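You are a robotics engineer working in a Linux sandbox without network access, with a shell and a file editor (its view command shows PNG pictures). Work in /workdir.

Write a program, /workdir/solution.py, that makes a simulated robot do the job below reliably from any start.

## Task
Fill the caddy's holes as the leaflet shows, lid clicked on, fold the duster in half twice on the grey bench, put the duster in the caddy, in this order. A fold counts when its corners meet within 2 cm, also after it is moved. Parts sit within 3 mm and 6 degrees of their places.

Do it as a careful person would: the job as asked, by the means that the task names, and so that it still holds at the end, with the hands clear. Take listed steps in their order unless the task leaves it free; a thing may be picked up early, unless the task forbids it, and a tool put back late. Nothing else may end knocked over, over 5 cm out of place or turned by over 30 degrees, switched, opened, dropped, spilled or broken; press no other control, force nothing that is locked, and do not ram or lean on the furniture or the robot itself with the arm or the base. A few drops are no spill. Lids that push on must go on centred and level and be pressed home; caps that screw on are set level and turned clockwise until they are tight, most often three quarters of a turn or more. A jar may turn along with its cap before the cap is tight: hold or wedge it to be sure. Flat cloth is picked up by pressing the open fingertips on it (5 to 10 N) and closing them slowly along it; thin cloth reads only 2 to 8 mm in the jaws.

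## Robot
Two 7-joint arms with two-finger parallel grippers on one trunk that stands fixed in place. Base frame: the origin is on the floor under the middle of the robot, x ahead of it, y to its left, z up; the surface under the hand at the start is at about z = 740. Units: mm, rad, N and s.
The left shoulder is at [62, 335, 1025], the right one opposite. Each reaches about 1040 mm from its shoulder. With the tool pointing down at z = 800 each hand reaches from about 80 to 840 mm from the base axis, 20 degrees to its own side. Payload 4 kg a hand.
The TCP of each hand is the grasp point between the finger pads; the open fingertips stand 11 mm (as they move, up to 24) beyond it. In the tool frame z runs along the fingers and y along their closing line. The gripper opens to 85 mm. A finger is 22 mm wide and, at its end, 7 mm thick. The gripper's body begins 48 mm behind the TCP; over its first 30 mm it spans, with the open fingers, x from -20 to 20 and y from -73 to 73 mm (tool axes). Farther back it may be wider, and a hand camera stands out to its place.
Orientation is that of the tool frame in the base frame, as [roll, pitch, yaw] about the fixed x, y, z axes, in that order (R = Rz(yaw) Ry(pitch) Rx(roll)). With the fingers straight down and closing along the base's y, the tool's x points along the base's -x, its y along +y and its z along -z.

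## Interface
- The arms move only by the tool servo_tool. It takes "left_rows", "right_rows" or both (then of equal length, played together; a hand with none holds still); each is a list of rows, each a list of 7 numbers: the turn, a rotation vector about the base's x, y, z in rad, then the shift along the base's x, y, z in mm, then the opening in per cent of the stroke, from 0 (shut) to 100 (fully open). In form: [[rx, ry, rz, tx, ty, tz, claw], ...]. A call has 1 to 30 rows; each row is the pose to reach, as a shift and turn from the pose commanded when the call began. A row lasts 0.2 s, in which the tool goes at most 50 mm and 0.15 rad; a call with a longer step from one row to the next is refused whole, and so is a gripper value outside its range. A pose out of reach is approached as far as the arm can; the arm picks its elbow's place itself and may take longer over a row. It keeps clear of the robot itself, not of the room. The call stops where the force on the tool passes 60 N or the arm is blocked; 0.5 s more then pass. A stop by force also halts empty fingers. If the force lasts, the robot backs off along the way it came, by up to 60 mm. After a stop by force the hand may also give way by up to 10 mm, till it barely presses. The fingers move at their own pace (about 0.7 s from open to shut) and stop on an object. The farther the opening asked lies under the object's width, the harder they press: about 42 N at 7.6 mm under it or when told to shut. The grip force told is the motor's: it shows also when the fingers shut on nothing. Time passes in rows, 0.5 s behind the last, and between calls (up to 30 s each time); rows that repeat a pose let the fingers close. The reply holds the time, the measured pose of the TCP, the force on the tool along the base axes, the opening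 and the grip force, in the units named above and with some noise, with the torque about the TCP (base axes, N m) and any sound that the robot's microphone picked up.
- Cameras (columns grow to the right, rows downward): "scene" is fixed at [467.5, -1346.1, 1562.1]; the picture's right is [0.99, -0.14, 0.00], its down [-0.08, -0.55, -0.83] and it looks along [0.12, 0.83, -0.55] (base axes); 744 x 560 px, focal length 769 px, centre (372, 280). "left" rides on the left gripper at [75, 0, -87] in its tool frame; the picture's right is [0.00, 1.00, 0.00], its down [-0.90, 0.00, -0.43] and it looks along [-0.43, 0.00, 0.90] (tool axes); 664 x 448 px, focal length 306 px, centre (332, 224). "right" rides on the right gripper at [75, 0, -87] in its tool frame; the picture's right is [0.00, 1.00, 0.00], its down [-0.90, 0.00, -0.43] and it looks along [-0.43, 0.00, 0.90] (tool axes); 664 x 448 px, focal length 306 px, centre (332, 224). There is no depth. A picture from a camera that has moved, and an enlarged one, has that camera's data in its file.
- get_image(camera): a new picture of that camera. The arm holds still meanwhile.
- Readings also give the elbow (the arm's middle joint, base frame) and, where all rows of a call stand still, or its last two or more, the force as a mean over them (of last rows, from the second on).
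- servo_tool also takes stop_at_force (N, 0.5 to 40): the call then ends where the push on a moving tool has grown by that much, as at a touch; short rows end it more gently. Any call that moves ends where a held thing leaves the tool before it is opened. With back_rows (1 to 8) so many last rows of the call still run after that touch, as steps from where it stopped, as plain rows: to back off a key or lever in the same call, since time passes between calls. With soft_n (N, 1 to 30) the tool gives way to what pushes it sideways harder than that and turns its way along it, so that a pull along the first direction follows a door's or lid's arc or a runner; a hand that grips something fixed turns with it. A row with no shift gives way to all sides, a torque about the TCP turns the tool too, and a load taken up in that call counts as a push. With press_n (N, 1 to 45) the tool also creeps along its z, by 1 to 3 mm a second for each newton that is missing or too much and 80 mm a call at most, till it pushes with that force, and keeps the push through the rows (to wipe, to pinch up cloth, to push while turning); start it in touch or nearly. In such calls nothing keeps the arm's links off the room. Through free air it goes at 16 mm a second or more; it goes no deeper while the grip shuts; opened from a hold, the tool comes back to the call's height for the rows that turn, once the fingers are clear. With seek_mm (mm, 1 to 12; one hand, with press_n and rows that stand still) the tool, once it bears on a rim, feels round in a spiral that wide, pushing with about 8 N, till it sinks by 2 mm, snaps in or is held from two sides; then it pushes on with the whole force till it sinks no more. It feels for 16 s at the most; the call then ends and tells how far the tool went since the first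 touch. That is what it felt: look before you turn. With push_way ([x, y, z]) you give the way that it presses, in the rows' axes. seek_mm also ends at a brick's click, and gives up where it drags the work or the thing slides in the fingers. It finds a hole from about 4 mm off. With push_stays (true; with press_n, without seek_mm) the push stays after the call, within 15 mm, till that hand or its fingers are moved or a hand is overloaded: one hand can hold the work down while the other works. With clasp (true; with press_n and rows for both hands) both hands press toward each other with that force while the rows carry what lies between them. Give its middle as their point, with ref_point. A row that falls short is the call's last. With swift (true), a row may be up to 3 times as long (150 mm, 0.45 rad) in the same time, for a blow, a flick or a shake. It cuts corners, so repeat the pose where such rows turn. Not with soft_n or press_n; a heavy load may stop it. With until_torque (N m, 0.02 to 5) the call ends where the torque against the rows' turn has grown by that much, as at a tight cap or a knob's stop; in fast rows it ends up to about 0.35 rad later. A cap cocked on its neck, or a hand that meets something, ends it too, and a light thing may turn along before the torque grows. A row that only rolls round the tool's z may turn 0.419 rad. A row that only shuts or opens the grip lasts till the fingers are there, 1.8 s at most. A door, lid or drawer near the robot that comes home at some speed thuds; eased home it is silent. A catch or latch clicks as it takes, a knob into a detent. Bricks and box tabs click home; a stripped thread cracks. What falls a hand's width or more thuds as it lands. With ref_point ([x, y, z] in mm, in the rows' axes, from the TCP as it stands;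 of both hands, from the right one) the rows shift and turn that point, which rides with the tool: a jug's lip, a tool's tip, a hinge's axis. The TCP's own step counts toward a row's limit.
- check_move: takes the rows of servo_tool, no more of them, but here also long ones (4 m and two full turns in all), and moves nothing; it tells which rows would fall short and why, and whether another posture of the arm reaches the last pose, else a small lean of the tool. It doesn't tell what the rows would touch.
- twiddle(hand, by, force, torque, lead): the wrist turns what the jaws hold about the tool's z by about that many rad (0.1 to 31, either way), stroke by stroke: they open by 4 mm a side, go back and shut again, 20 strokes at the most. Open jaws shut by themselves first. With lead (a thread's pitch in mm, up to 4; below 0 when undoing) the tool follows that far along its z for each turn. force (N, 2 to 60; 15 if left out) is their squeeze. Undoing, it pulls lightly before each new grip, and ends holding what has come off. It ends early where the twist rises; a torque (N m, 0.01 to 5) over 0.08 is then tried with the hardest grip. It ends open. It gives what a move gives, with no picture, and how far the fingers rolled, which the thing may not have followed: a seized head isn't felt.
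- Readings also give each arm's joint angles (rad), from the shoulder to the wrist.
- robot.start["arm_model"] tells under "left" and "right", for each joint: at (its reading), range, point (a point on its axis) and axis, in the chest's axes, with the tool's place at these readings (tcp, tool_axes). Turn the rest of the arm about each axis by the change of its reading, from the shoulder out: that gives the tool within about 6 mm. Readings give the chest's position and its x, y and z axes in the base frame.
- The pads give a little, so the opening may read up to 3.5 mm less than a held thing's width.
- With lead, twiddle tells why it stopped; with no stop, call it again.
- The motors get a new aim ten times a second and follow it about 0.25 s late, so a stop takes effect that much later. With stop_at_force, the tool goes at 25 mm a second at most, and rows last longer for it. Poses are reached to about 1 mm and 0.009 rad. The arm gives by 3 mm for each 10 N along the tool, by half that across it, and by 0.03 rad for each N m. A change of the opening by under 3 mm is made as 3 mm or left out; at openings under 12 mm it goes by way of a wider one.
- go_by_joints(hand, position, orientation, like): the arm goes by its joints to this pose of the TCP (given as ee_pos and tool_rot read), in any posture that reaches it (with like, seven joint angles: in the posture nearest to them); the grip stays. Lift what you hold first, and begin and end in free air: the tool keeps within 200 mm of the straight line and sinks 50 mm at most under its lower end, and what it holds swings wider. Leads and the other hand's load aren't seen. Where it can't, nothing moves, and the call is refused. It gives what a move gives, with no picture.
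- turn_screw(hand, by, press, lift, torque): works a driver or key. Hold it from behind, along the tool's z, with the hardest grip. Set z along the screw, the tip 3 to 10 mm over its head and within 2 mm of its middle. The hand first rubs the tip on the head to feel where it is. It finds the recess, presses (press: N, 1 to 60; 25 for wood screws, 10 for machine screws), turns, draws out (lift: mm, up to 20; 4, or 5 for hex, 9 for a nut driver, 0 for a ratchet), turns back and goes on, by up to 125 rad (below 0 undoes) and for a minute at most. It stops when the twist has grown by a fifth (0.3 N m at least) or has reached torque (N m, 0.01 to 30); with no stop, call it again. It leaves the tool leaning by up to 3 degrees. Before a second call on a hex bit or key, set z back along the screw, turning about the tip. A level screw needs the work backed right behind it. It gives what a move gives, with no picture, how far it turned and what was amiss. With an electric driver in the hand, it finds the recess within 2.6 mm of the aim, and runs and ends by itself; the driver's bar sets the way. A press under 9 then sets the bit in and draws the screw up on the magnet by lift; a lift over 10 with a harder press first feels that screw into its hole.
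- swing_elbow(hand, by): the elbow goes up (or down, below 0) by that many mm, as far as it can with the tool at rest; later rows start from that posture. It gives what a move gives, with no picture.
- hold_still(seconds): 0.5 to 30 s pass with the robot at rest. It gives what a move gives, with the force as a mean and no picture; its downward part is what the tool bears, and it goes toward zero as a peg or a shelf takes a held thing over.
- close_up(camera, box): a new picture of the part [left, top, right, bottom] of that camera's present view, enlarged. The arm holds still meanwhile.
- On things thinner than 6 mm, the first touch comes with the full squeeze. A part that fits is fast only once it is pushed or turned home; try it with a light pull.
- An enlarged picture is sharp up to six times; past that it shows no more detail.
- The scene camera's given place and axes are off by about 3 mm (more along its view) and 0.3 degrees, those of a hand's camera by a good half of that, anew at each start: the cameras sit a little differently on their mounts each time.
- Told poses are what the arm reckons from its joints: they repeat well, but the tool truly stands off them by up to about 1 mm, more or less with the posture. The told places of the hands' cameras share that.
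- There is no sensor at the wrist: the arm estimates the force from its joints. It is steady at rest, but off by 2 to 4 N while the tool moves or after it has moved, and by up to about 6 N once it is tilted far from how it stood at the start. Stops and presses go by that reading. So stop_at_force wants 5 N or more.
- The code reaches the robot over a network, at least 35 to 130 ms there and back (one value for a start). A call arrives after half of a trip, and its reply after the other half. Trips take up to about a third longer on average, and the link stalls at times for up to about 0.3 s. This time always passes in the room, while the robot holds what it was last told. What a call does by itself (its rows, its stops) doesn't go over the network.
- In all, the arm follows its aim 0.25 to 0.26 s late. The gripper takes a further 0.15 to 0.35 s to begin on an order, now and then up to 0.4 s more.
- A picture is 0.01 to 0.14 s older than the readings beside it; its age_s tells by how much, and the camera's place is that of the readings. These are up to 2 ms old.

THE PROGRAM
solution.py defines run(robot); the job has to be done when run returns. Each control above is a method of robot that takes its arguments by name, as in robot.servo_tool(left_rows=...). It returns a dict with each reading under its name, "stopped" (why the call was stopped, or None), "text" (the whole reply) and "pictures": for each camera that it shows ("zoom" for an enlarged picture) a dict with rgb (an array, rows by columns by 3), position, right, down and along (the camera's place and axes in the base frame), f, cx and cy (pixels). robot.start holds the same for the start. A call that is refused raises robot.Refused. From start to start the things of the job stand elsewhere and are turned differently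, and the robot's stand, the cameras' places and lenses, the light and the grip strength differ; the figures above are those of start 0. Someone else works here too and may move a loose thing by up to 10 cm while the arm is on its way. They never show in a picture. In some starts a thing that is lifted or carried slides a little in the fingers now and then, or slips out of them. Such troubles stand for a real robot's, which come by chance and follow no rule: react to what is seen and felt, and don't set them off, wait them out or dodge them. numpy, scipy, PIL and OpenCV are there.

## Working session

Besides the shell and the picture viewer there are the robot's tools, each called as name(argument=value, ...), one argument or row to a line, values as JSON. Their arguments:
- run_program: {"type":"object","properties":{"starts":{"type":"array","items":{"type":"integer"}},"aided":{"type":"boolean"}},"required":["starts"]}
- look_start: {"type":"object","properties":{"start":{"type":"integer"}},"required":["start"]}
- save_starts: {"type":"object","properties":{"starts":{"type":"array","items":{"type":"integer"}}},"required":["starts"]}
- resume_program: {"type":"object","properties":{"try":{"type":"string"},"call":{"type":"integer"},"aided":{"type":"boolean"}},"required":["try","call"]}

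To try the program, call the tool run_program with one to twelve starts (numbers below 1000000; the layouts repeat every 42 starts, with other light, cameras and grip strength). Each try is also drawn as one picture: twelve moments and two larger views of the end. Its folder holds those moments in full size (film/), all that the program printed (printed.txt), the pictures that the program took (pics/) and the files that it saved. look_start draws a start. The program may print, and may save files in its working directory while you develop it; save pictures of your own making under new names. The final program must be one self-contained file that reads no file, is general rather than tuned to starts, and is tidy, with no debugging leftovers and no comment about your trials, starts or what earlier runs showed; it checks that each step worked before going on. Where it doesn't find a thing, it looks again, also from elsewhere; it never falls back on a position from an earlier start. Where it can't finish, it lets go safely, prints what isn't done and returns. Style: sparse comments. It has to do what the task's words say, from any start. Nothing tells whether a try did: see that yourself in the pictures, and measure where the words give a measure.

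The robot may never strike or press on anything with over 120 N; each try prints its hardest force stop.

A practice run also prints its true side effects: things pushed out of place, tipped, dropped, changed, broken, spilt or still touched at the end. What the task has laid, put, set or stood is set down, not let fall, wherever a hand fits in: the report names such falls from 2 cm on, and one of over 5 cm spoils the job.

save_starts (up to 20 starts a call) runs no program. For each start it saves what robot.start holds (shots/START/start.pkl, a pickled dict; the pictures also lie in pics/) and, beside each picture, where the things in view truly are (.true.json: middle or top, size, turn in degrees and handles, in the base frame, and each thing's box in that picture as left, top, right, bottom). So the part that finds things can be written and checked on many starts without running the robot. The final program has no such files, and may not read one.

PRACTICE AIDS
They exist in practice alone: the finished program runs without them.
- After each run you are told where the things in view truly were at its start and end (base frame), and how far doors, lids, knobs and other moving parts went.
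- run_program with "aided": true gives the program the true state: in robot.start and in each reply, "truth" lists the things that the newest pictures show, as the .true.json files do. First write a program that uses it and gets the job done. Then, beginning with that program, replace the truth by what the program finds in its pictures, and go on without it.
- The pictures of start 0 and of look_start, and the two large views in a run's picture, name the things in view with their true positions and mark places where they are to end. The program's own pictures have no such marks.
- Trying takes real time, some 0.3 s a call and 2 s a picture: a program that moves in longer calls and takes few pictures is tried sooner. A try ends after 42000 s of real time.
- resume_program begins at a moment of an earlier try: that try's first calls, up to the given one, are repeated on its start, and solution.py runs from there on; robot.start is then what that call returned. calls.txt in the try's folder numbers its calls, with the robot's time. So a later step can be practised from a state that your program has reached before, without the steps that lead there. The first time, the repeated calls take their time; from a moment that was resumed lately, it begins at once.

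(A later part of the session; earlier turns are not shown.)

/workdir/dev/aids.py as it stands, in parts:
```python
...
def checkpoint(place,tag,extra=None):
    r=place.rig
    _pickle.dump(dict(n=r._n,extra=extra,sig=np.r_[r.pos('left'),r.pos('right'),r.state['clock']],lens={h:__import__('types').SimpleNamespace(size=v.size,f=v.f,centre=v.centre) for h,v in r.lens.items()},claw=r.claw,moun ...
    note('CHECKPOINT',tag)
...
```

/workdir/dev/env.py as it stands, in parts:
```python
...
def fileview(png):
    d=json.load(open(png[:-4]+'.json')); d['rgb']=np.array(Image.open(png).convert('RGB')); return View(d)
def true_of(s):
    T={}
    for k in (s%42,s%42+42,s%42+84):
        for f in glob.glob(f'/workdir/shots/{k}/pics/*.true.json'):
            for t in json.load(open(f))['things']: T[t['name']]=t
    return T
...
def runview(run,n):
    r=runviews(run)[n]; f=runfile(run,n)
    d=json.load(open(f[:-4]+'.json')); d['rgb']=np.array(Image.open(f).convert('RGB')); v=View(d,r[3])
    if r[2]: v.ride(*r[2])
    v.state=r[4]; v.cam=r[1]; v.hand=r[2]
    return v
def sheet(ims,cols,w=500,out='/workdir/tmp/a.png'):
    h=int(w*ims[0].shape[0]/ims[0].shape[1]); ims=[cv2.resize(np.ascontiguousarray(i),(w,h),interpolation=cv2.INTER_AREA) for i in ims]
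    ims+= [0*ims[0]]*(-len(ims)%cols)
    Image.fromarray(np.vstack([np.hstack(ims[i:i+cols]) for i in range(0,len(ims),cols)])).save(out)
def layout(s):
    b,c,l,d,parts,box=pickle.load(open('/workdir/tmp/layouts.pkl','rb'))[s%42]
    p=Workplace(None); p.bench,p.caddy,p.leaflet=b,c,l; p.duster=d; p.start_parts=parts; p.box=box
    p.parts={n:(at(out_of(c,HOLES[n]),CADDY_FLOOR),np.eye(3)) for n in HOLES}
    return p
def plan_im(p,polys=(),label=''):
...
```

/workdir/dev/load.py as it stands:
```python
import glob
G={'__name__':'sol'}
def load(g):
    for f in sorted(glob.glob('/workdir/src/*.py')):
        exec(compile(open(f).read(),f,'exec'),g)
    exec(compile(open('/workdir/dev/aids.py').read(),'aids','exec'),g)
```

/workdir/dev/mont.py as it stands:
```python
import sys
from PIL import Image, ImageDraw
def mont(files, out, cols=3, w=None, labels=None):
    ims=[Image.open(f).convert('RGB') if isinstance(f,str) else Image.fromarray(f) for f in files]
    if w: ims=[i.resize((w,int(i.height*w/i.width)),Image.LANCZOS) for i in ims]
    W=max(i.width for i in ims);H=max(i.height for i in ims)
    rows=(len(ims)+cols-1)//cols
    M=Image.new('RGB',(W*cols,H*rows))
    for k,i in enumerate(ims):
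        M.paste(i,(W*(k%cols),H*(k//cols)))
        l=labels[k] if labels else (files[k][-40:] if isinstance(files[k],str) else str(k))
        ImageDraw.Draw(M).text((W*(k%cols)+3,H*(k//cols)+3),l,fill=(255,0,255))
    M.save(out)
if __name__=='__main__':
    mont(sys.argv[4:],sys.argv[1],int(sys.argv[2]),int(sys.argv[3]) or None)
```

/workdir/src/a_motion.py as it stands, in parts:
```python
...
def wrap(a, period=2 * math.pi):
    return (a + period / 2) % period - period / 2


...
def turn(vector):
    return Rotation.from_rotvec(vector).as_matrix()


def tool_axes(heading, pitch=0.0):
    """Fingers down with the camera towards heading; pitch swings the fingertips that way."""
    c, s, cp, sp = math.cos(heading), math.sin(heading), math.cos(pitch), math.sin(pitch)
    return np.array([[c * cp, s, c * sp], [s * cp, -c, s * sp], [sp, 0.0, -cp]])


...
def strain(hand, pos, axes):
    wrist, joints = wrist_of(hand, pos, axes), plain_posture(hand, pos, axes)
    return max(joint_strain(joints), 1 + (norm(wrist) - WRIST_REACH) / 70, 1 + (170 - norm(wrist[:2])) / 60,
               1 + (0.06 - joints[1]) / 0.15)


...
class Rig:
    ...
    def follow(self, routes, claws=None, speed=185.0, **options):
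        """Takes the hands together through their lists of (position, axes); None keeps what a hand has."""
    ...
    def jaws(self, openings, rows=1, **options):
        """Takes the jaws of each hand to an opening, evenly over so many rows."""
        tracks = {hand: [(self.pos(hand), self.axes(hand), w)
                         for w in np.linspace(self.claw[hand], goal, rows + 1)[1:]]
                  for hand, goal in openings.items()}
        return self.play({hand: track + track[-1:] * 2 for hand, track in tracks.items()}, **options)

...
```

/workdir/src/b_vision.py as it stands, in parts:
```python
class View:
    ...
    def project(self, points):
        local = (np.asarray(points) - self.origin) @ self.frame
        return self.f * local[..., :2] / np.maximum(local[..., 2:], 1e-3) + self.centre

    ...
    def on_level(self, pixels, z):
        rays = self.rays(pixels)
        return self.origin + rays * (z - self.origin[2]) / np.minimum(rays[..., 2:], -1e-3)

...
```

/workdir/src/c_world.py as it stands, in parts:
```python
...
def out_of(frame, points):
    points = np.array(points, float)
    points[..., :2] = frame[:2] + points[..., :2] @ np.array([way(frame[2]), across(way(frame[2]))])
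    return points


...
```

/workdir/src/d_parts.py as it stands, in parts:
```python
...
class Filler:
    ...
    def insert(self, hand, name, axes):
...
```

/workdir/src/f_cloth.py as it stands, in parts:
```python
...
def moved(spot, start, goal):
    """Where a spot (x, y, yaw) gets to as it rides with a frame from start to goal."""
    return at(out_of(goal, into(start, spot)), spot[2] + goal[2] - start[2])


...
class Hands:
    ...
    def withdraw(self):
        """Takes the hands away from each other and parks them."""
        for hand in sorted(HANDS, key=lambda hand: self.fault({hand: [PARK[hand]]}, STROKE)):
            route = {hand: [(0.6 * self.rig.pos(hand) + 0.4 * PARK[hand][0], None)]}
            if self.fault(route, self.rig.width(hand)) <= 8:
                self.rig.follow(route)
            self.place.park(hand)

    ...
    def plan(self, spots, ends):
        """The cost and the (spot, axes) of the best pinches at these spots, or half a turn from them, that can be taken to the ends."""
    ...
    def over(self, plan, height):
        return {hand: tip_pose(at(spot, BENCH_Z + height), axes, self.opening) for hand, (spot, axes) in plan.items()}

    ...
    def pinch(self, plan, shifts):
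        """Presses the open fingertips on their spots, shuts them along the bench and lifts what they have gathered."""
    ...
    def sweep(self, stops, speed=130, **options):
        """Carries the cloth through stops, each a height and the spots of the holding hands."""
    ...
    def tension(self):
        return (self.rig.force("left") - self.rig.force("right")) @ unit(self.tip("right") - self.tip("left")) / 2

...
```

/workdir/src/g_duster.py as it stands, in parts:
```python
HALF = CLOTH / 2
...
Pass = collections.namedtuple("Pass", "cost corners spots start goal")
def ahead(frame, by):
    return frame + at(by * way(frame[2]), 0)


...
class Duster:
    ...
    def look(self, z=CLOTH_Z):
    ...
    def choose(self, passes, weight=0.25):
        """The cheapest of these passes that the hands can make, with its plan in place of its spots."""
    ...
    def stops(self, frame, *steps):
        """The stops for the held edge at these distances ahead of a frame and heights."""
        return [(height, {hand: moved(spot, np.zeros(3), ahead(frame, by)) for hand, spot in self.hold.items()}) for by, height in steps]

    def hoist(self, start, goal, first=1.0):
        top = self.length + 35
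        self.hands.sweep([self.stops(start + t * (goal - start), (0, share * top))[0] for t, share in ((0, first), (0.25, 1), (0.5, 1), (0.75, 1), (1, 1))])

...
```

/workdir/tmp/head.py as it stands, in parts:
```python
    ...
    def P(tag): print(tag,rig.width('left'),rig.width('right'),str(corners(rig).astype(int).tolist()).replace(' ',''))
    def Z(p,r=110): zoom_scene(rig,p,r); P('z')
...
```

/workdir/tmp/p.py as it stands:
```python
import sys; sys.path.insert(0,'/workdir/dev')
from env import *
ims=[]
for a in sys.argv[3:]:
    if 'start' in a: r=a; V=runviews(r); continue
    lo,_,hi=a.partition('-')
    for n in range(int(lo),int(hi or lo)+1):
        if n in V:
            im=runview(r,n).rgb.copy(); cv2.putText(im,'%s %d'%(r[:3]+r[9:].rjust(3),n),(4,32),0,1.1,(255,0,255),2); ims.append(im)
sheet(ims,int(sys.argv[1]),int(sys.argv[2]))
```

View /workdir/tmp/a.png

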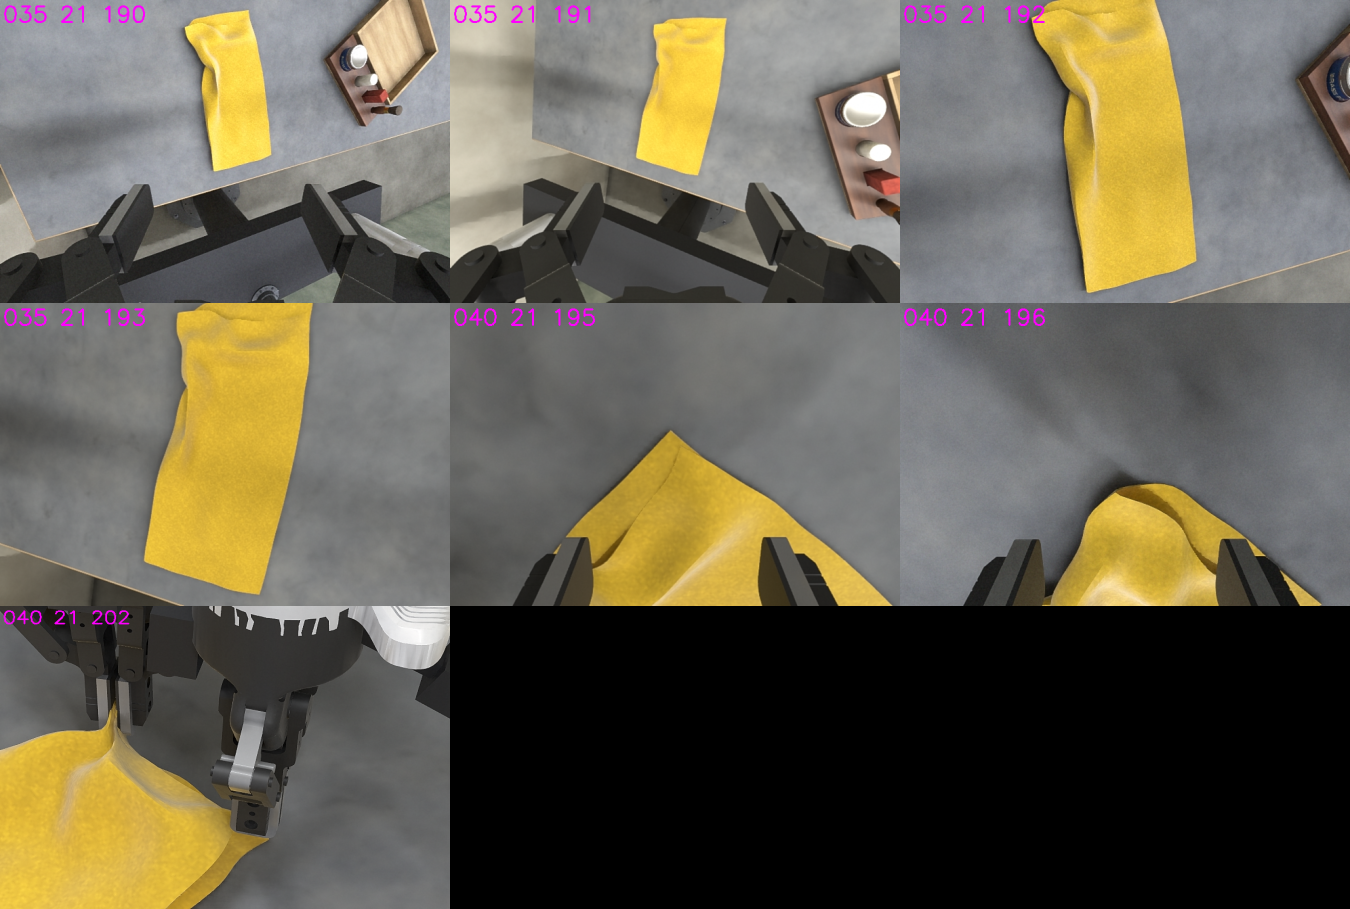

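```bash
cd /workdir; cat src/c_world.py
```

```text
SIZES = {"can": (26.0, 42.0), "lid": (27.0, 11.0), "stick": (13.0, 56.0), "bar": (16.0, 62.0), "brush": (12.0, 83.0)}
# For each part: its width in the jaws, the height on it that is gripped, and how far the fingertips pass that.
GRIPS = {"can": (52.0, 30.0, 8.5), "lid": (53.5, 6.5, 4.2), "stick": (26.0, 40.0, 14.0),
         "bar": (24.0, 43.0, 15.0), "brush": (20.0, 39.0, 14.0)}
PARK = {hand: (np.array([385.0, 510.0 * SIDE[hand], 950.0]), tool_axes(0.0)) for hand in HANDS}


def hand_balls(width):
    """Balls (x, y, z, radius) that fill a hand, in its tool frame; the first sixteen are the pads."""
    half, tip = width / 2, fingertip(width)
    finger = [(x, half + 3, tip - z, 5) for x in (-6, 6) for z in (5, 14, 23, 32)]
    links = [(0, half + 7, tip - 26, 9), (0, 46, -78, 21), (0, 15, -68, 20), (55, 28, -148, 24)]
    links += [ball for x in (-6, 6) for ball in ((x, half + 18, tip - 50, 14), (x, half / 2 + 36, -56, 15))]
    body = [(80, 0, -97, 23), (-42, 0, -95, 24), (0, 0, -310, 56)] + [(0, 0, -z, 43) for z in range(118, 300, 32)]
    mirrored = [[(x, y * side, z, r) for x, y, z, r in balls for side in (1, -1)] for balls in (finger, links)]
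    return np.array(mirrored[0] + mirrored[1] + body, float)


def placed(balls, pos, axes):
    return np.c_[pos + balls[:, :3] @ axes.T, balls[:, 3]]


def forearm_balls(hand, joints):
    points = chain(hand, joints)[0]
    return np.c_[np.linspace(points[5], points[3], 6), np.linspace(55, 70, 6)]


def box_distance(*overhangs):
    overhangs = np.stack(np.broadcast_arrays(*overhangs))
    return np.linalg.norm(np.maximum(overhangs, 0), axis=0) + np.minimum(overhangs.max(0), 0)


def into(frame, points):
    """The two level coordinates of points in a frame given as x, y and yaw."""
    off = np.asarray(points)[..., :2] - frame[:2]
    return off @ way(frame[2]), off @ across(way(frame[2]))


def out_of(frame, points):
    points = np.array(points, float)
    points[..., :2] = frame[:2] + points[..., :2] @ np.array([way(frame[2]), across(way(frame[2]))])
    return points


def part_hull(name, origin, axes, margin=2.0):
    radius, height = SIZES[name]
    return origin + np.array([at((radius + margin) * way(a), z) for a in np.arange(0, 6.28, 0.4)
                              for z in (-margin, height + margin)]) @ axes.T


def part_balls(name, origin, axes):
    radius, height = SIZES[name]
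    if name in ("can", "lid"):
        balls = [(*(radius - 5) * way(a), z, 5) for a in np.arange(0, 6.28, 0.785) for z in (5, height - 5)]
    else:
        balls = [(0, 0, z, radius) for z in np.linspace(radius, height - radius, 4)]
    return placed(np.array(balls, float), origin, axes)


def is_lying(axes):
    return abs(axes[2, 2]) < 0.5


def resting(name, ground, lying):
    """Makes rows of x, y and yaw into poses of a part that stands, or lies with its top towards yaw."""
    width, height, _ = GRIPS[name]
    if lying:
        return standing(lambda rows: ground(rows) + width / 2, turn([0, math.pi / 2, 0]), height * UP)
    return standing(ground)


def pose_of(poses, row):
    origins, axes = poses(np.array([row], float))
    return origins[0], axes[0]


def row_of(name, origin, axes):
    return at(origin + GRIPS[name][1] * axes[:, 2], bearing(axes[:, 2 if is_lying(axes) else 0]))


class Workplace:
    """What stands where, and how the hands get about among it."""

    def __init__(self, rig):
        self.rig = rig
        self.bench = self.caddy = self.leaflet = None
        self.parts = {}
        self.heap = np.zeros((0, 2))

    def bench_margin(self, points):
        u, v = into(self.bench, points)
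        return np.minimum(BENCH_HALF[0] - np.abs(u), BENCH_HALF[1] - np.abs(v))

    def ground(self, points):
        """The height that a thing at these places rests on."""
        u, v = into(self.caddy, points)
        return np.where((np.abs(u) < 113) & (np.abs(v) < 155), np.where(v < -71, BLOCK_TOP, CADDY_FLOOR), BENCH_Z)

    def caddy_distance(self, points):
        u, v = into(self.caddy, points)
        tray = np.maximum(np.abs(u), np.abs(v - TRAY_MIDDLE[1]))
        return np.minimum(box_distance(np.abs(u) - 113, np.abs(v + 113) - 42, points[..., 2] - BLOCK_TOP),
                          box_distance(np.abs(tray - 109) - 4, points[..., 2] - TRAY_TOP))

    def leaflet_distance(self, points):
        u, v = into(self.leaflet, points)
        height = points[..., 2] - BENCH_Z
        return box_distance(np.abs(u) - 214, np.max([0.5 * height - 0.866 * (v + 104), height - 270, v - 100], 0))

    def room_on_bench(self, points):
        """How far these places on the bench are from its edges, the caddy and the leaflet."""
        u, v = into(self.caddy, points)
        p, q = into(self.leaflet, points)
        return np.min([self.bench_margin(points), box_distance(np.abs(u) - 113, np.abs(v) - 155),
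                       box_distance(np.abs(p) - 214, np.maximum(-104 - q, q - 400))], 0)

    def arm_balls(self, hand):
        rig = self.rig
        return np.r_[placed(hand_balls(rig.width(hand)), rig.pos(hand), rig.axes(hand)), forearm_balls(hand, rig.joints(hand))]

    def clearance(self, balls, skip=(), others=None):
        """The least distance from these balls to anything but the bench, the duster and the skipped things."""
        points, radii = balls[:, :3], balls[:, 3]
        u, v = into(self.bench, points)
        distances = [self.leaflet_distance(points), BENCH_HALF[0] + 50 - u, BENCH_HALF[1] + 180 - v]
        if "caddy" not in skip and self.caddy is not None:
            distances.append(self.caddy_distance(points))
        for name, (origin, axes) in self.parts.items():
            if name not in skip:
                radius, height = SIZES[name]
                x, y, z = ((points - origin) @ axes).T
                distances.append(box_distance(np.hypot(x, y) - radius, np.abs(z - height / 2) - height / 2))
        if others is not None:
            distances.append((np.linalg.norm(points[:, None] - others[:, :3], axis=2) - others[:, 3]).min(1) - 25)
        return float((np.min(distances, 0) - radii).min())

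    def heap_distance(self, balls):
        if not len(self.heap):
            return 999.0
        level = np.linalg.norm(balls[:, None, :2] - self.heap, axis=2).min(1)
        return float((box_distance(level - 4, balls[:, 2] - BENCH_Z - 60) - balls[:, 3]).min())

    def route(self, hand, pos, axes, balls, loaded):
        """The fault and the waypoints of the best way to a pose; a load stays low, over the bench and beside the duster."""
        rig = self.rig
        start, others = rig.pos(hand), self.arm_balls(OTHER[hand])

        def room(pose):
            now = placed(balls, *pose)
            return min(self.clearance(now, others=others), self.heap_distance(now) + 10)

        def ease(joints):
            return min(self.clearance(forearm_balls(hand, joints), others=others) - 10, 60 * (1.25 - joint_strain(joints)))

        def footing(pose):
            below = at(pose[0] + 20 * pose[1][:, 2], BENCH_Z)
            return min(self.bench_margin(below), self.heap_distance(np.array([[*below, 0]])))

        ends = (start, rig.axes(hand)), (pos, axes)
        wanted = min(12.0 if loaded else 18.0, min(map(room, ends)) - 1)
        sure, easy = min(40.0, min(map(footing, ends)) - 1), min(0.0, ease(rig.joints(hand)) - 3)
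        halfway, half_turned = next(rig.legs(hand, [(pos, axes)]))[0](0.5)
        outward = unit((halfway - SHOULDER[hand])[:2])
        upright = tool_axes(split_axes(half_turned)[0])
        best = math.inf, None
        for height, (radius, turned) in itertools.product(
                (0, 860, 915, 970, 1050), ((0, None), (520, half_turned), (400, half_turned), (630, half_turned), (520, upright))):
            goals = [(at(start, height), None)] * bool(height > start[2] + 5)
            if radius:
                goals.append((at(SHOULDER[hand][:2] + radius * outward, max(height, halfway[2])), turned))
            goals += [(at(pos, height), axes)] * bool(height > pos[2] + 5) + [(pos, axes)]
            poses = rig.poses_along(hand, goals)
            fault = max(0, wanted - min(map(room, poses)))
            if loaded:
                fault += max(0, sure - min(map(footing, poses))) / 20
            if fault < best[0] - 0.1:
                fault += max(0, easy - min(map(ease, rehearse(hand, rig.joints(hand), poses))))
            if fault < best[0] - 0.1:
                best = fault, goals
            if fault < 0.1:
                break
        return best

    def travel(self, hand, pos, axes, claw=None, load=None):
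        """Brings a hand through free air to a pose; load is balls in its tool frame."""
        rig = self.rig
        loaded = load is not None
        balls = np.concatenate([hand_balls(max(rig.width(hand), claw or 0))] + [load] * loaded)
        if rig.is_at(hand, pos, axes, 1.0) and claw in (None, rig.claw[hand]):
            return
        for attempt in range(3):
            if attempt == 2 and not loaded:
                self.unwind(hand)
            self.straighten(hand, 40 if attempt == 0 else 2)
            fault, goals = self.route(hand, pos, axes, balls, loaded)
            if fault > 4:
                note("ROUTE fault", hand, attempt, float(fault), pos, rig.joints(hand))
            if fault > (4, 8, 16)[attempt]:
                continue
            held = rig.width(hand)
            rig.follow({hand: goals}, {hand: claw}, 140 if loaded else 185)
            if loaded and rig.width(hand) < held - 2.5:
                raise Failed("the load left the fingers")
            if rig.is_at(hand, pos, axes):
                return
        raise Failed(f"the {hand} hand did not reach its place")

    def straighten(self, hand, sag):
        """Brings an arm's elbow back up if it has sunk by more than sag."""
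        rig = self.rig
        top = chain(hand, plain_posture(hand, rig.pos(hand), rig.axes(hand)))[0][3, 2]
        sunk = top - chain(hand, rig.joints(hand))[0][3, 2]
        if sunk > sag:
            with contextlib.suppress(rig.robot.Refused):
                rig.call("swing_elbow", hand=hand, by=float(sunk))

    def unwind(self, hand):
        """Lifts an empty hand well clear and brings its arm back into the plain posture."""
        rig = self.rig
        rig.shift(hand, max(0.0, 1030 - rig.pos(hand)[2]) * UP)
        with contextlib.suppress(rig.robot.Refused):
            rig.unwind(hand, np.array([460.0, 310.0 * SIDE[hand], 1060.0]), tool_axes(0.0))

    def park(self, hand):
        if norm(self.rig.pos(hand) - PARK[hand][0]) > 10:
            self.travel(hand, *PARK[hand], claw=STROKE)

    def viewpoint(self, hand, point, height, unlike=()):
        """A pose from which a hand's camera looks down on a point, away from the given camera places."""
        outward = bearing(point - SHOULDER[hand])
        now = split_axes(self.rig.axes(hand))[0]
        others, balls = self.arm_balls(OTHER[hand]), hand_balls(STROKE)
        best = None
        for swing, pitch, scale in itertools.product(np.arange(-2.4, 2.5, 0.4), (-0.25, 0, 0.2, 0.45, 0.7), (1, 0.75)):
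            axes = tool_axes(outward + swing, pitch)
            sight = axes @ CAMERA_AXES @ [0, -0.27, 1]
            camera = point + sight * scale * height / sight[2]
            pos = camera - axes @ CAMERA_AT
            effort = strain(hand, pos, axes)
            cost = effort + 20 * max(effort - 0.9, 0) + 4 * norm(sight[:2]) ** 2 + 3 * (1 - scale)
            cost += 0.2 * abs(wrap(outward + swing - now)) + sum(max(0, 3 - norm(camera - u) / 50) for u in unlike)
            if best is None or cost < best[0]:
                cost += max(0, 25 - self.clearance(placed(balls, pos, axes), others=others))
            if best is None or cost < best[0]:
                best = cost, pos, axes
        return best[1:]

    def overlook(self, point, height=420.0, unlike=(), hand=None):
        point = at(point, BENCH_Z)
        hand = hand or ("left" if point[1] > 0 else "right")
        if abs(self.rig.pos(OTHER[hand])[1] - point[1]) < 330:
            self.park(OTHER[hand])
        self.travel(hand, *self.viewpoint(hand, point, height, unlike), claw=STROKE)
        return self.picture(hand)

    def picture(self, camera):
        view = self.rig.look(camera)
        view.balance(self.rig.cast.get(camera), self.bench_box())
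        corners = lattice(*[(-0.9, 0.9)] * 3)
        balls = np.concatenate([self.arm_balls(hand) for hand in HANDS if hand != camera])
        return view.without([ball[:3] + ball[3] * corners for ball in balls])

    def bench_box(self):
        return self.bench[:2] - BENCH_HALF, self.bench[:2] + [60, BENCH_HALF[1]]

    def survey(self):
        """Finds the bench, the leaflet and the caddy, and returns views of the bench."""
        rig = self.rig
        first = [rig.view_of(camera, rig.robot.start["pictures"][camera]) for camera in HANDS]
        views = []
        for x, y in ((530, 330), (560, 170), (500, 450)):
            rig.follow({hand: [(at((x, y * SIDE[hand]), 1075), tool_axes(0.0, 0.15))] for hand in HANDS})
            views += [rig.look(hand) for hand in HANDS]
            wide = first + views + [rig.look("scene")]
            if self.find_furniture(wide):
                break
        else:
            raise Failed("the bench and the leaflet were not found")
        for view in wide:
            view.balance(None, self.bench_box())
        for hand, view in zip(HANDS, views[-2:]):
            rig.cast[hand] = view.cast
            rig.mount[hand] = mount_offset([view, rig.peer(hand, rig.pos(hand), 45)], rig.width(hand))
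        rig.cast["scene"] = wide[-1].cast
        views += [self.overlook(self.bench[:2] + [-170, y]) for y in (380, -40)]
        if not self.find_caddy(wide + views[-2:]):
            self.seek_caddy()
        self.find_heap(views)
        return views

    def find_furniture(self, views):
        rows = lattice(np.arange(450, 1000, 7), np.arange(-550, 550, 7), [0])
        self.bench, bench_score = search(bench_shape(), views, standing(), rows, (1, 1, 0.001), 5, 2)
        rows = lattice(np.arange(0, 320, 20), np.arange(-440, 440, 20), np.arange(-2.17, -0.9, 0.12)) + self.bench
        self.leaflet, leaflet_score = search(leaflet_shape(), views, standing(), rows, (1, 1, 0.005), 10, 2)
        note("furniture", self.bench, bench_score, self.leaflet, leaflet_score)
        return bench_score > 0.25 and leaflet_score > 0.28

    def find_caddy(self, views):
        rows = lattice(np.arange(-270, 220, 16), np.arange(-540, 540, 16), np.arange(0, 6.28, 0.175)) + self.bench
        found, score = search(caddy_shape(), views, standing(), rows, (1, 1, 0.008), 8, 1.5)
        note("caddy", found, score)
        if score > 0.35:
            self.set_caddy(found)
        return score > 0.35

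    def seek_caddy(self):
        places = [self.bench[:2] + [-120, y] for y in (-330, -100, 150, 400)]
        for place in places if self.caddy is None else [self.caddy[:2]] + places:
            if self.find_caddy([self.overlook(place)]):
                return
        raise Failed("the caddy was not found")

    def set_caddy(self, frame):
        """Takes the caddy's new place, with the parts that are in it."""
        for name, (origin, axes) in self.parts.items():
            u, v = into(self.caddy, origin)
            if abs(u) < 113 and abs(v) < 155:
                self.parts[name] = out_of(frame, [u, v, origin[2]]), turn((frame[2] - self.caddy[2]) * UP) @ axes
        self.caddy = np.array(frame[:3])

    def find_heap(self, views):
        places = out_of(self.bench, lattice(np.arange(-380, 300, 6), np.arange(-640, 640, 6), [BENCH_Z + 14]))
        seen = sum(view.shows(places).astype(int) for view in views)
        yellow = sum(sample(view.yellow() * view.open, view.project(places)) for view in views)
        self.heap = places[(yellow > 0.6 * seen) & (seen > 0), :2]

    def hulls(self, but=None):
        """Points round the leaflet and round each known part."""
        board = [leaflet_point(x, rise) for x in (-218, 218) for rise in (-0.03, 1.02)] + [(218, 104, 0), (-218, 104, 0)]
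        parts = [part_hull(name, *pose) for name, pose in self.parts.items() if name != but]
        return [out_of(self.leaflet, np.add(board, BENCH_Z * UP))] + parts

    def spot_part(self, name, views, places, lying=False):
        """The score and the pose of the best match of a part at or between these places."""
        yaws = np.arange(0, 6.28, 0.314) if lying else (0, 0.52, 1.05) if name == "bar" else (0,)
        rows = np.concatenate([np.c_[places[:, :2], np.full(len(places), yaw)] for yaw in yaws])
        poses, spin = resting(name, self.ground, lying), 0.04 if lying else 0.07 * (name == "bar")
        row, score = search(SHAPES[name], [view.without(self.hulls(name), self.heap) for view in views], poses, rows, (1, 1, spin), 3, 1.2)
        note("spot", name, lying, row, score)
        return score, pose_of(poses, row)

    def find_parts(self, views):
        places = out_of(self.bench, lattice(np.arange(-345, 260, 4), np.arange(-605, 605, 4)))
        places = places[self.room_on_bench(places) > 5]
        views = [view.without([out_of(self.caddy, lattice((-115, 115), (-157, 157), (BENCH_Z, TRAY_TOP)))]) for view in views]
        for name in ("bar", "can", "stick", "lid", "brush"):
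            score, pose = self.spot_part(name, views, places)
            if score > 0.33:
                self.parts[name] = pose

    def seek_part(self, name, near, empty):
        """Looks for a part, standing or lying, first near a place and then all over, but not at the empty spots."""
        middles = [self.bench[:2] + [x, y] for x in (-200, 20) for y in (0, 380, -380)]
        for middle in middles if near is None else [near[:2]] + middles:
            with contextlib.suppress(Failed):
                views = [self.overlook(middle, 360)]
                views.append(self.overlook(middle, 360, [views[0].origin]))
                places = at(middle, BENCH_Z + 15) + lattice(np.arange(-220, 221, 4), np.arange(-240, 241, 4), [0])
                pixels = np.array([view.project(places) for view in views])
                inside = np.all((pixels > 35) & (pixels < views[0].size - 35), 2).any(0) & (self.bench_margin(places) > 8)
                for spot in empty:
                    inside &= np.linalg.norm(places[:, :2] - spot, axis=1) > 14
                rests = (False,) if name == "lid" else (False, True)
                score, pose = max((self.spot_part(name, views, places[inside], lying) for lying in rests), key=lambda match: match[0])
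                if score > 0.33:
                    self.parts[name] = pose
                    return
        raise Failed(f"the {name} was not found")
```

```bash
cd /workdir && cat > tmp/l.py <<'EOF'
import sys; sys.path.insert(0,'/workdir/dev')
from env import *
sheet([plan_im(layout(s),label=str(s)) for s in range(42)],7,250)
EOF
python3 tmp/l.py
```

```text
(no output)
```

View /workdir/tmp/a.png

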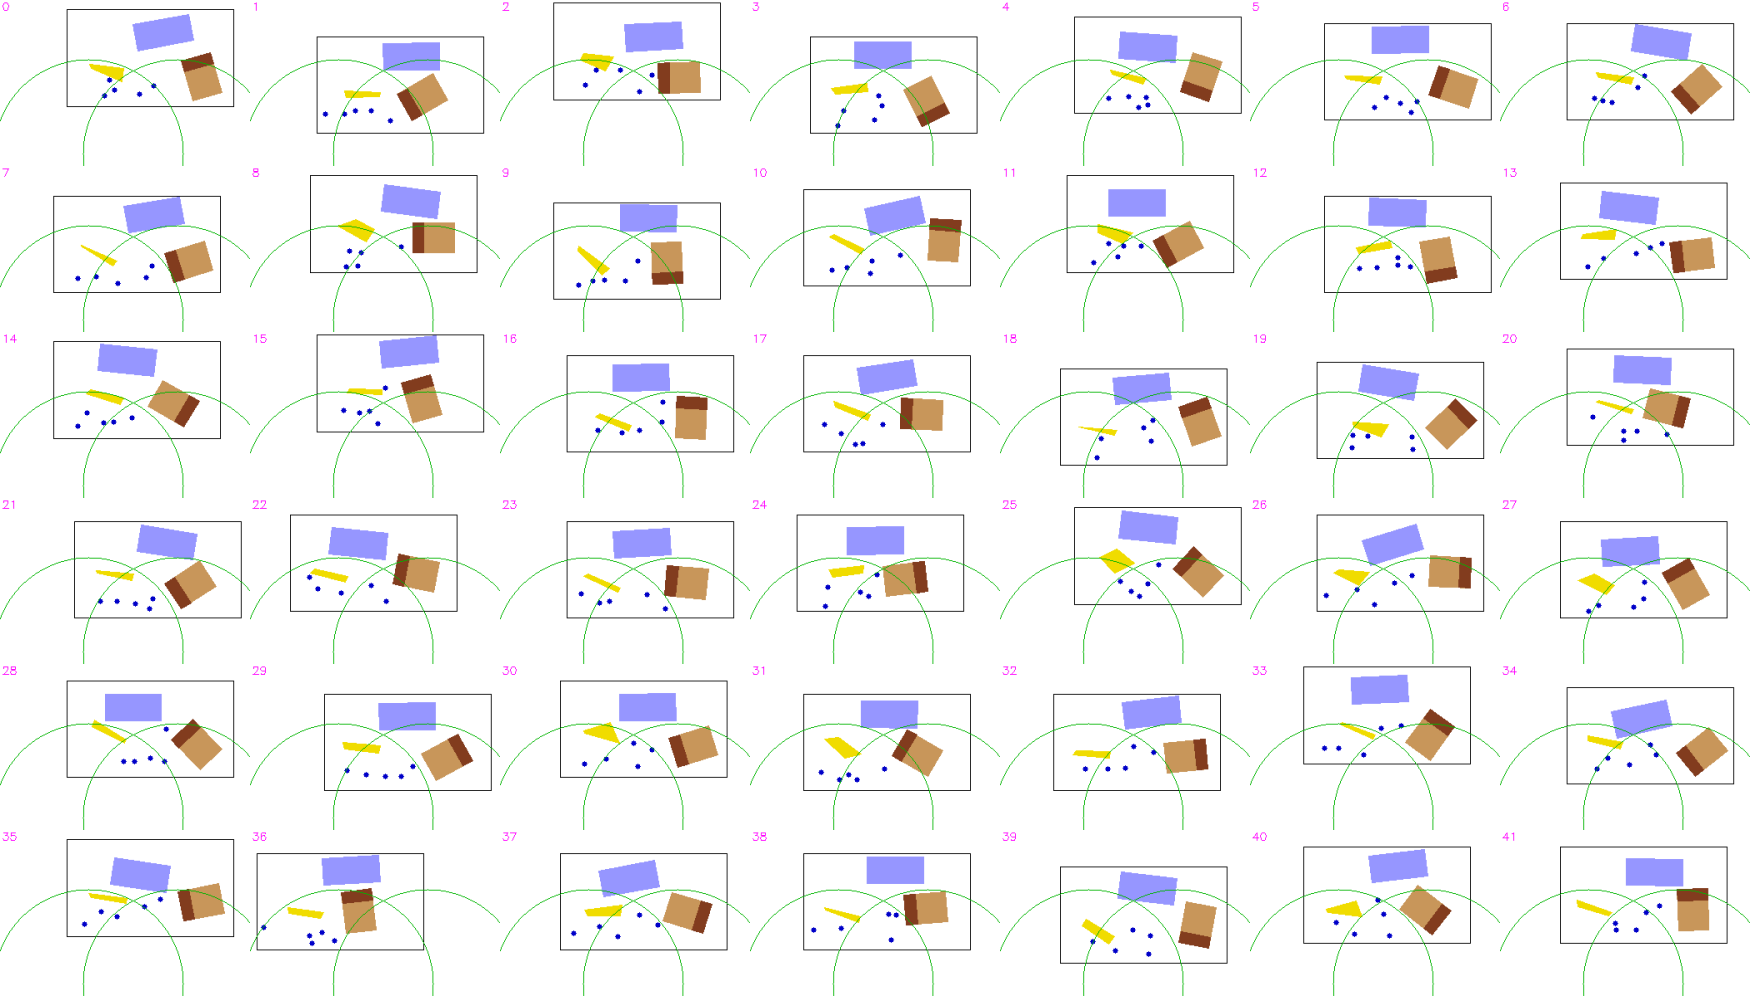

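```bash
cd /workdir && cat > tmp/q.py <<'EOF'
import sys; sys.path.insert(0,'/workdir/dev')
from env import *
v=fileview('/workdir/start0/pics/000_scene.png')
r=optimize.least_squares(lambda p:np.r_[v.project(np.array([p[0],p[1],p[2]]))-[152,178],v.project(np.array([p[0],-p[1],p[2]]))-[85,336]],[130,400,740]); print(r.x,r.fun)
print(sorted(int(layout(s).bench[0]-360) for s in range(42)))
print([ (s,int(layout(s).bench[0]-true_of(s).get('grey bench',{'top':[0]})['top'][0])) for s in range(0,42,6)])
EOF
python3 tmp/q.py; grep -h furniture runs/039*/notes.txt runs/020_start21/notes.txt; for s in 12 23 4 41 5 7 21; do python3 -c "
import sys; sys.path.insert(0,'dev')
from env import *
print($s,layout($s).bench)"; done; sed -n 1,12p runs/035_start21/solution.py | cut -c1-200; python3 tmp/p.py 2 450 020_start21 174-178
```

```text
[169.4 307.3 796.6] [-15.4  -3.8  10.9   2.7]
[215, 215, 215, 215, 215, 265, 265, 265, 265, 265, 265, 315, 315, 315, 315, 315, 315, 315, 315, 315, 315, 315, 315, 365, 365, 365, 365, 365, 365, 365, 365, 365, 365, 415, 415, 415, 415, 415, 415, 465, 465, 465]
[(0, 0), (6, 0), (12, 0), (18, 0), (24, 0), (30, 0), (36, 0)]
[4 t7] furniture [ 624.5 -179.7    0. ] 0.53 [ 861.2 -105.8   -1.6] 0.58
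[4 t7] furniture [ 676.8 -128.6    0. ] 0.47 [871.9 -65.1  -1.5] 0.67
[4 t7] furniture [ 725.3 -181.1    0. ] 0.54 [ 854.  -107.8   -1.6] 0.66
[4 t7] furniture [726.7 -82.2  -0. ] 0.59 [ 893.  -160.5   -1.6] 0.64
[4 t7] furniture [ 675.4 -180.3    0. ] 0.50 [ 912.1 -127.3   -1.6] 0.65
[4 t7] furniture [630.8 -28.   -0. ] 0.53 [ 841.7 -155.1   -1.4] 0.73
[4 t7] furniture [ 677.2 -177.2   -0. ] 0.47 [ 876.  -251.5   -1.7] 0.60
12 [ 625. -180.    0.]
23 [ 675. -130.    0.]
4 [ 725. -180.    0.]
41 [725. -80.   0.]
5 [ 675. -180.    0.]
7 [625. -30.   0.]
21 [ 675. -180.    0.]
import os; os.environ['OPENBLAS_NUM_THREADS']='1'
import sys; sys.path.insert(0,'/workdir/dev')
import load; load.load(globals())
def run(robot):
    place=restore(robot); d=Duster(place); d.middle,line=place.extra; h,rig=d.hands,d.rig
    rig._sv=View(__import__('pickle').load(open('/workdir/shots/%d/start.pkl'%(startno()%42),'rb'))['pictures']['scene'])
    def P(tag): print(tag,rig.width('left'),rig.width('right'),str(corners(rig).astype(int).tolist()).replace(' ',''))
    def Z(p,r=110): zoom_scene(rig,p,r); P('z')
    def pose(xy,z,head,pitch,w=3): return tip_pose(at(xy,740+z),tool_axes(head,pitch),w)
    e=expno(); away=(np.array([170.,-760,950]),tool_axes(-0.8))
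    hands=h
    strip,size=d.fold(line,np.array([515.,25,math.pi/2])); checkpoint(place,'once',(d.middle,strip)); P('once'); print(strip,size)
```

View /workdir/tmp/a.png

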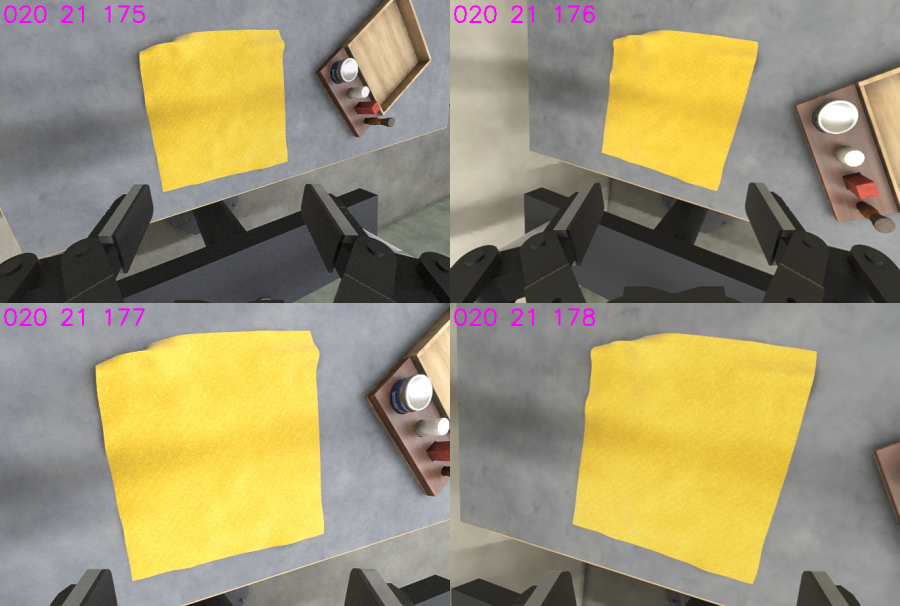

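```bash
cd /workdir && cat > tmp/q.py <<'EOF'
import sys; sys.path.insert(0,'/workdir/dev')
from env import *
v=runview('020_start21',175); print(v.on_level(np.array([377,195.])*1.4755,740),v.on_level(np.array([150,283.])*1.4755,740))
v=runview('020_start21',176); print(v.on_level(np.array([75,196.])*1.4755,740))
v=fileview('/workdir/start0/pics/000_scene.png'); print(v.on_level(np.array([152,178.]),740),v.on_level(np.array([85,336.]),740),v.on_level(np.array([40,465.]),740))
for edge in (215,265,315,365,415,465):
  for hand in HANDS:
    out=[]
    for y in (-50,0,50,100,150,200,250):
        best=min((strain(hand,at((edge-25,y),750),tool_axes(hd,0.9)@turn([0,0,s*math.pi/2]))+abs(hd)*0.3,hd,s) for hd in (0,0.25,-0.25,0.5,-0.5) for s in (1,-1))
        out.append('%.1f(%+.2f,%+d)'%best)
    print(edge,hand[0],*out)
EOF
python3 tmp/q.py
```

```text
[ 161.5 -464.6  740. ] [171.7 250.9 740. ]
[155.8 459.2 740. ]
[186.2 402.8 740. ] [ 127.2 -219.8  740. ] [ 112.6 -519.8  740. ]
215 l 0.9(+0.50,-1) 1.0(+0.50,-1) 1.0(+0.50,-1) 1.0(+0.50,-1) 1.1(+0.50,-1) 1.3(+0.50,-1) 2.1(+0.50,-1)
215 r 1.0(-0.50,-1) 1.0(-0.50,-1) 0.9(-0.50,-1) 0.9(+0.00,-1) 0.9(+0.00,-1) 0.8(+0.00,-1) 0.8(+0.00,-1)
265 l 0.8(+0.00,-1) 0.8(+0.00,-1) 0.8(+0.50,-1) 0.9(+0.50,-1) 0.9(+0.50,-1) 1.5(+0.50,-1) 2.3(+0.50,-1)
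265 r 0.8(-0.50,-1) 0.8(+0.00,-1) 0.8(+0.00,-1) 0.8(+0.00,-1) 0.8(+0.00,-1) 0.7(+0.00,-1) 0.7(+0.00,-1)
315 l 0.6(+0.00,-1) 0.6(+0.00,-1) 0.7(+0.25,-1) 0.7(+0.50,-1) 0.7(+0.50,-1) 1.5(+0.50,-1) 2.4(+0.50,-1)
315 r 0.7(-0.25,-1) 0.6(+0.00,-1) 0.6(+0.00,-1) 0.6(+0.00,-1) 0.6(+0.00,-1) 0.6(+0.00,-1) 0.6(+0.00,-1)
365 l 0.5(+0.00,-1) 0.4(+0.00,-1) 0.5(+0.25,-1) 0.5(+0.50,-1) 0.5(+0.50,-1) 1.3(+0.50,-1) 2.2(+0.50,-1)
365 r 0.5(-0.25,-1) 0.4(+0.00,-1) 0.5(+0.00,-1) 0.5(+0.00,-1) 0.5(+0.00,-1) 0.5(+0.00,-1) 0.5(+0.00,-1)
415 l 0.3(+0.00,-1) 0.3(+0.00,-1) 0.3(+0.25,-1) 0.3(+0.50,-1) 0.3(+0.50,-1) 1.0(+0.50,-1) 1.8(+0.50,-1)
415 r 0.3(-0.25,-1) 0.3(+0.00,-1) 0.3(+0.00,-1) 0.3(+0.00,-1) 0.4(+0.00,-1) 0.4(+0.00,-1) 0.4(+0.00,-1)
465 l 0.2(+0.00,-1) 0.2(+0.25,-1) 0.2(+0.25,-1) 0.2(+0.50,-1) 0.1(+0.50,-1) 0.6(+0.50,-1) 1.3(+0.50,-1)
465 r 0.2(-0.25,-1) 0.2(-0.25,-1) 0.2(+0.00,-1) 0.2(+0.00,-1) 0.2(+0.00,-1) 0.3(+0.00,-1) 0.3(+0.00,-1)
```

```bash
cd /workdir; cp src/g_duster.py tmp/g_under.py; cat tmp/head.py - > solution.py <<'EOF'
    h.opening=66; PRESS['press_n']=11; passes=[]
    for start,onward in itertools.product((line,line+[0,0,math.pi]),(1,-1)):
        spots={hd:at(out_of(start,(0,onward*(HALF-24)*SIDE[hd])),start[2]+math.pi/2) for hd in HANDS}
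        swing=wrap(math.pi/2-start[2])
        passes.append(Pass(0,{},spots,start,at((315-35+HALF,110),start[2]+swing)))
    c=d.choose(passes,1); plan=c.spots
    h.go(h.over(plan,70),h.opening); h.pinch(plan,{hd:np.zeros(2) for hd in HANDS})
    d.hold={hd:moved(at(h.tip(hd),s[2]),c.start,np.zeros(3)) for hd,(s,_) in plan.items()}; d.length=HALF
    d.hoist(c.start,ahead(c.goal,-HALF-45)); print(h.tension())
    h.sweep(d.stops(c.goal,(-HALF-45,HALF+8),(-148,134),(-22,20),(0,4)),100); P('laid')
    rig.jaws(dict.fromkeys(HANDS,14),1)
    rig.follow({hd:[(rig.pos(hd)+at(u*way(c.goal[2]),z),None) for u,z in ((10,10),(50,10),(55,90))] for hd in HANDS},dict.fromkeys(HANDS,30),60)
    d.middle=ahead(c.goal,-43)[:2]; h.withdraw()
    strip,size=d.look(CLOTH_Z+1).box(0); print(strip,size); Z(at(d.middle,740),150)
    checkpoint(place,'once',(d.middle,strip))
EOF
```

```text
(no output)
```

resume_program(
  try="020_start21",
  call=178,
  aided=true,
)

```text
start 21: the program crashed; ended at 346 s after 6 calls; force stops 0; side effects: pk cloth is still touched; picture: runs/041_start21/film.png
truly, at the start (base frame, mm): wooden caddy middle [560.0, -427.0, 757.0], turned -147.0 degrees; blue polish can middle [440.0, 119.0, 761.0], turned -165.0 degrees; white lime stick middle [455.0, -145.0, 768.0], turned 70.0 degrees; red rouge bar middle [416.0, -15.0, 771.0], turned 55.0 degrees; dabbing brush middle [384.0, -122.0, 781.0], turned -94.0 degrees; can lid middle [436.0, 245.0, 745.0], turned -158.0 degrees; duster middle [651.0, 141.0, 760.0], its own corners [[682.0, 242.0, 741.0], [663.0, 145.0, 741.0], [612.0, 3.0, 741.0], [648.0, 116.0, 756.0]], 19% lying open; grey bench top [675.0, -180.0, 740.0], turned -90.0 degrees; caddy top [583.0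, -462.0, 746.0], turned -147.0 degrees
truly, at the end (base frame, mm): wooden caddy middle [560.0, -427.0, 757.0], turned -147.0 degrees; blue polish can middle [561.0, -292.0, 767.0], turned 139.0 degrees; white lime stick middle [505.0, -328.0, 774.0], turned 73.0 degrees; red rouge bar middle [463.0, -357.0, 777.0], turned 33.0 degrees; dabbing brush middle [423.0, -382.0, 788.0], turned -91.0 degrees; can lid middle [561.0, -292.0, 786.0], turned -169.0 degrees; duster middle [528.0, 11.0, 747.0], its own corners [[657.0, -144.0, 741.0], [617.0, 144.0, 741.0], [406.0, 177.0, 741.0], [387.0, -136.0, 741.0]], 83% lying open; grey bench top [675.0, -180.0, 740.0], turned -90.0 degrees; caddy top [583.0, -463.0, 746.0], turned -147.0 degrees; leaflet middle [883.0, -241.0, 873.0], turned -98.0 degrees
Traceback (most recent call last):
  File "solution.py", line 17, in run
    h.go(h.over(plan,70),h.opening); h.pinch(plan,{hd:np.zeros(2) for hd in HANDS})
                                     ~~~~~~~^^^^^^^^^^^^^^^^^^^^^^^^^^^^^^^^^^^^^^^
  File "/workdir/src/f_cloth.py", line 152, in pinch
    self.check_hold(plan)
    ~~~~~~~~~~~~~~~^^^^^^
  File "/workdir/src/f_cloth.py", line 159, in check_hold
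    raise Failed("the duster is not in the jaws")
<run_path>.Failed: the duster is not in the jaws
```

```bash
cd /workdir && python3 tmp/p.py 3 450 041_start21 179-260; grep CHECK runs/041_start21/notes.txt
```

```text
Traceback (most recent call last):
  File "/workdir/tmp/p.py", line 5, in <module>
    if 'start' in a: r=a; V=runviews(r); continue
                            ~~~~~~~~^^^
  File "/workdir/dev/env.py", line 24, in runviews
    with open(f'/workdir/runs/{run}/views.pkl','rb') as f:
         ~~~~^^^^^^^^^^^^^^^^^^^^^^^^^^^^^^^^^^^^^^^
FileNotFoundError: [Errno 2] No such file or directory: '/workdir/runs/041_start21/views.pkl'
```

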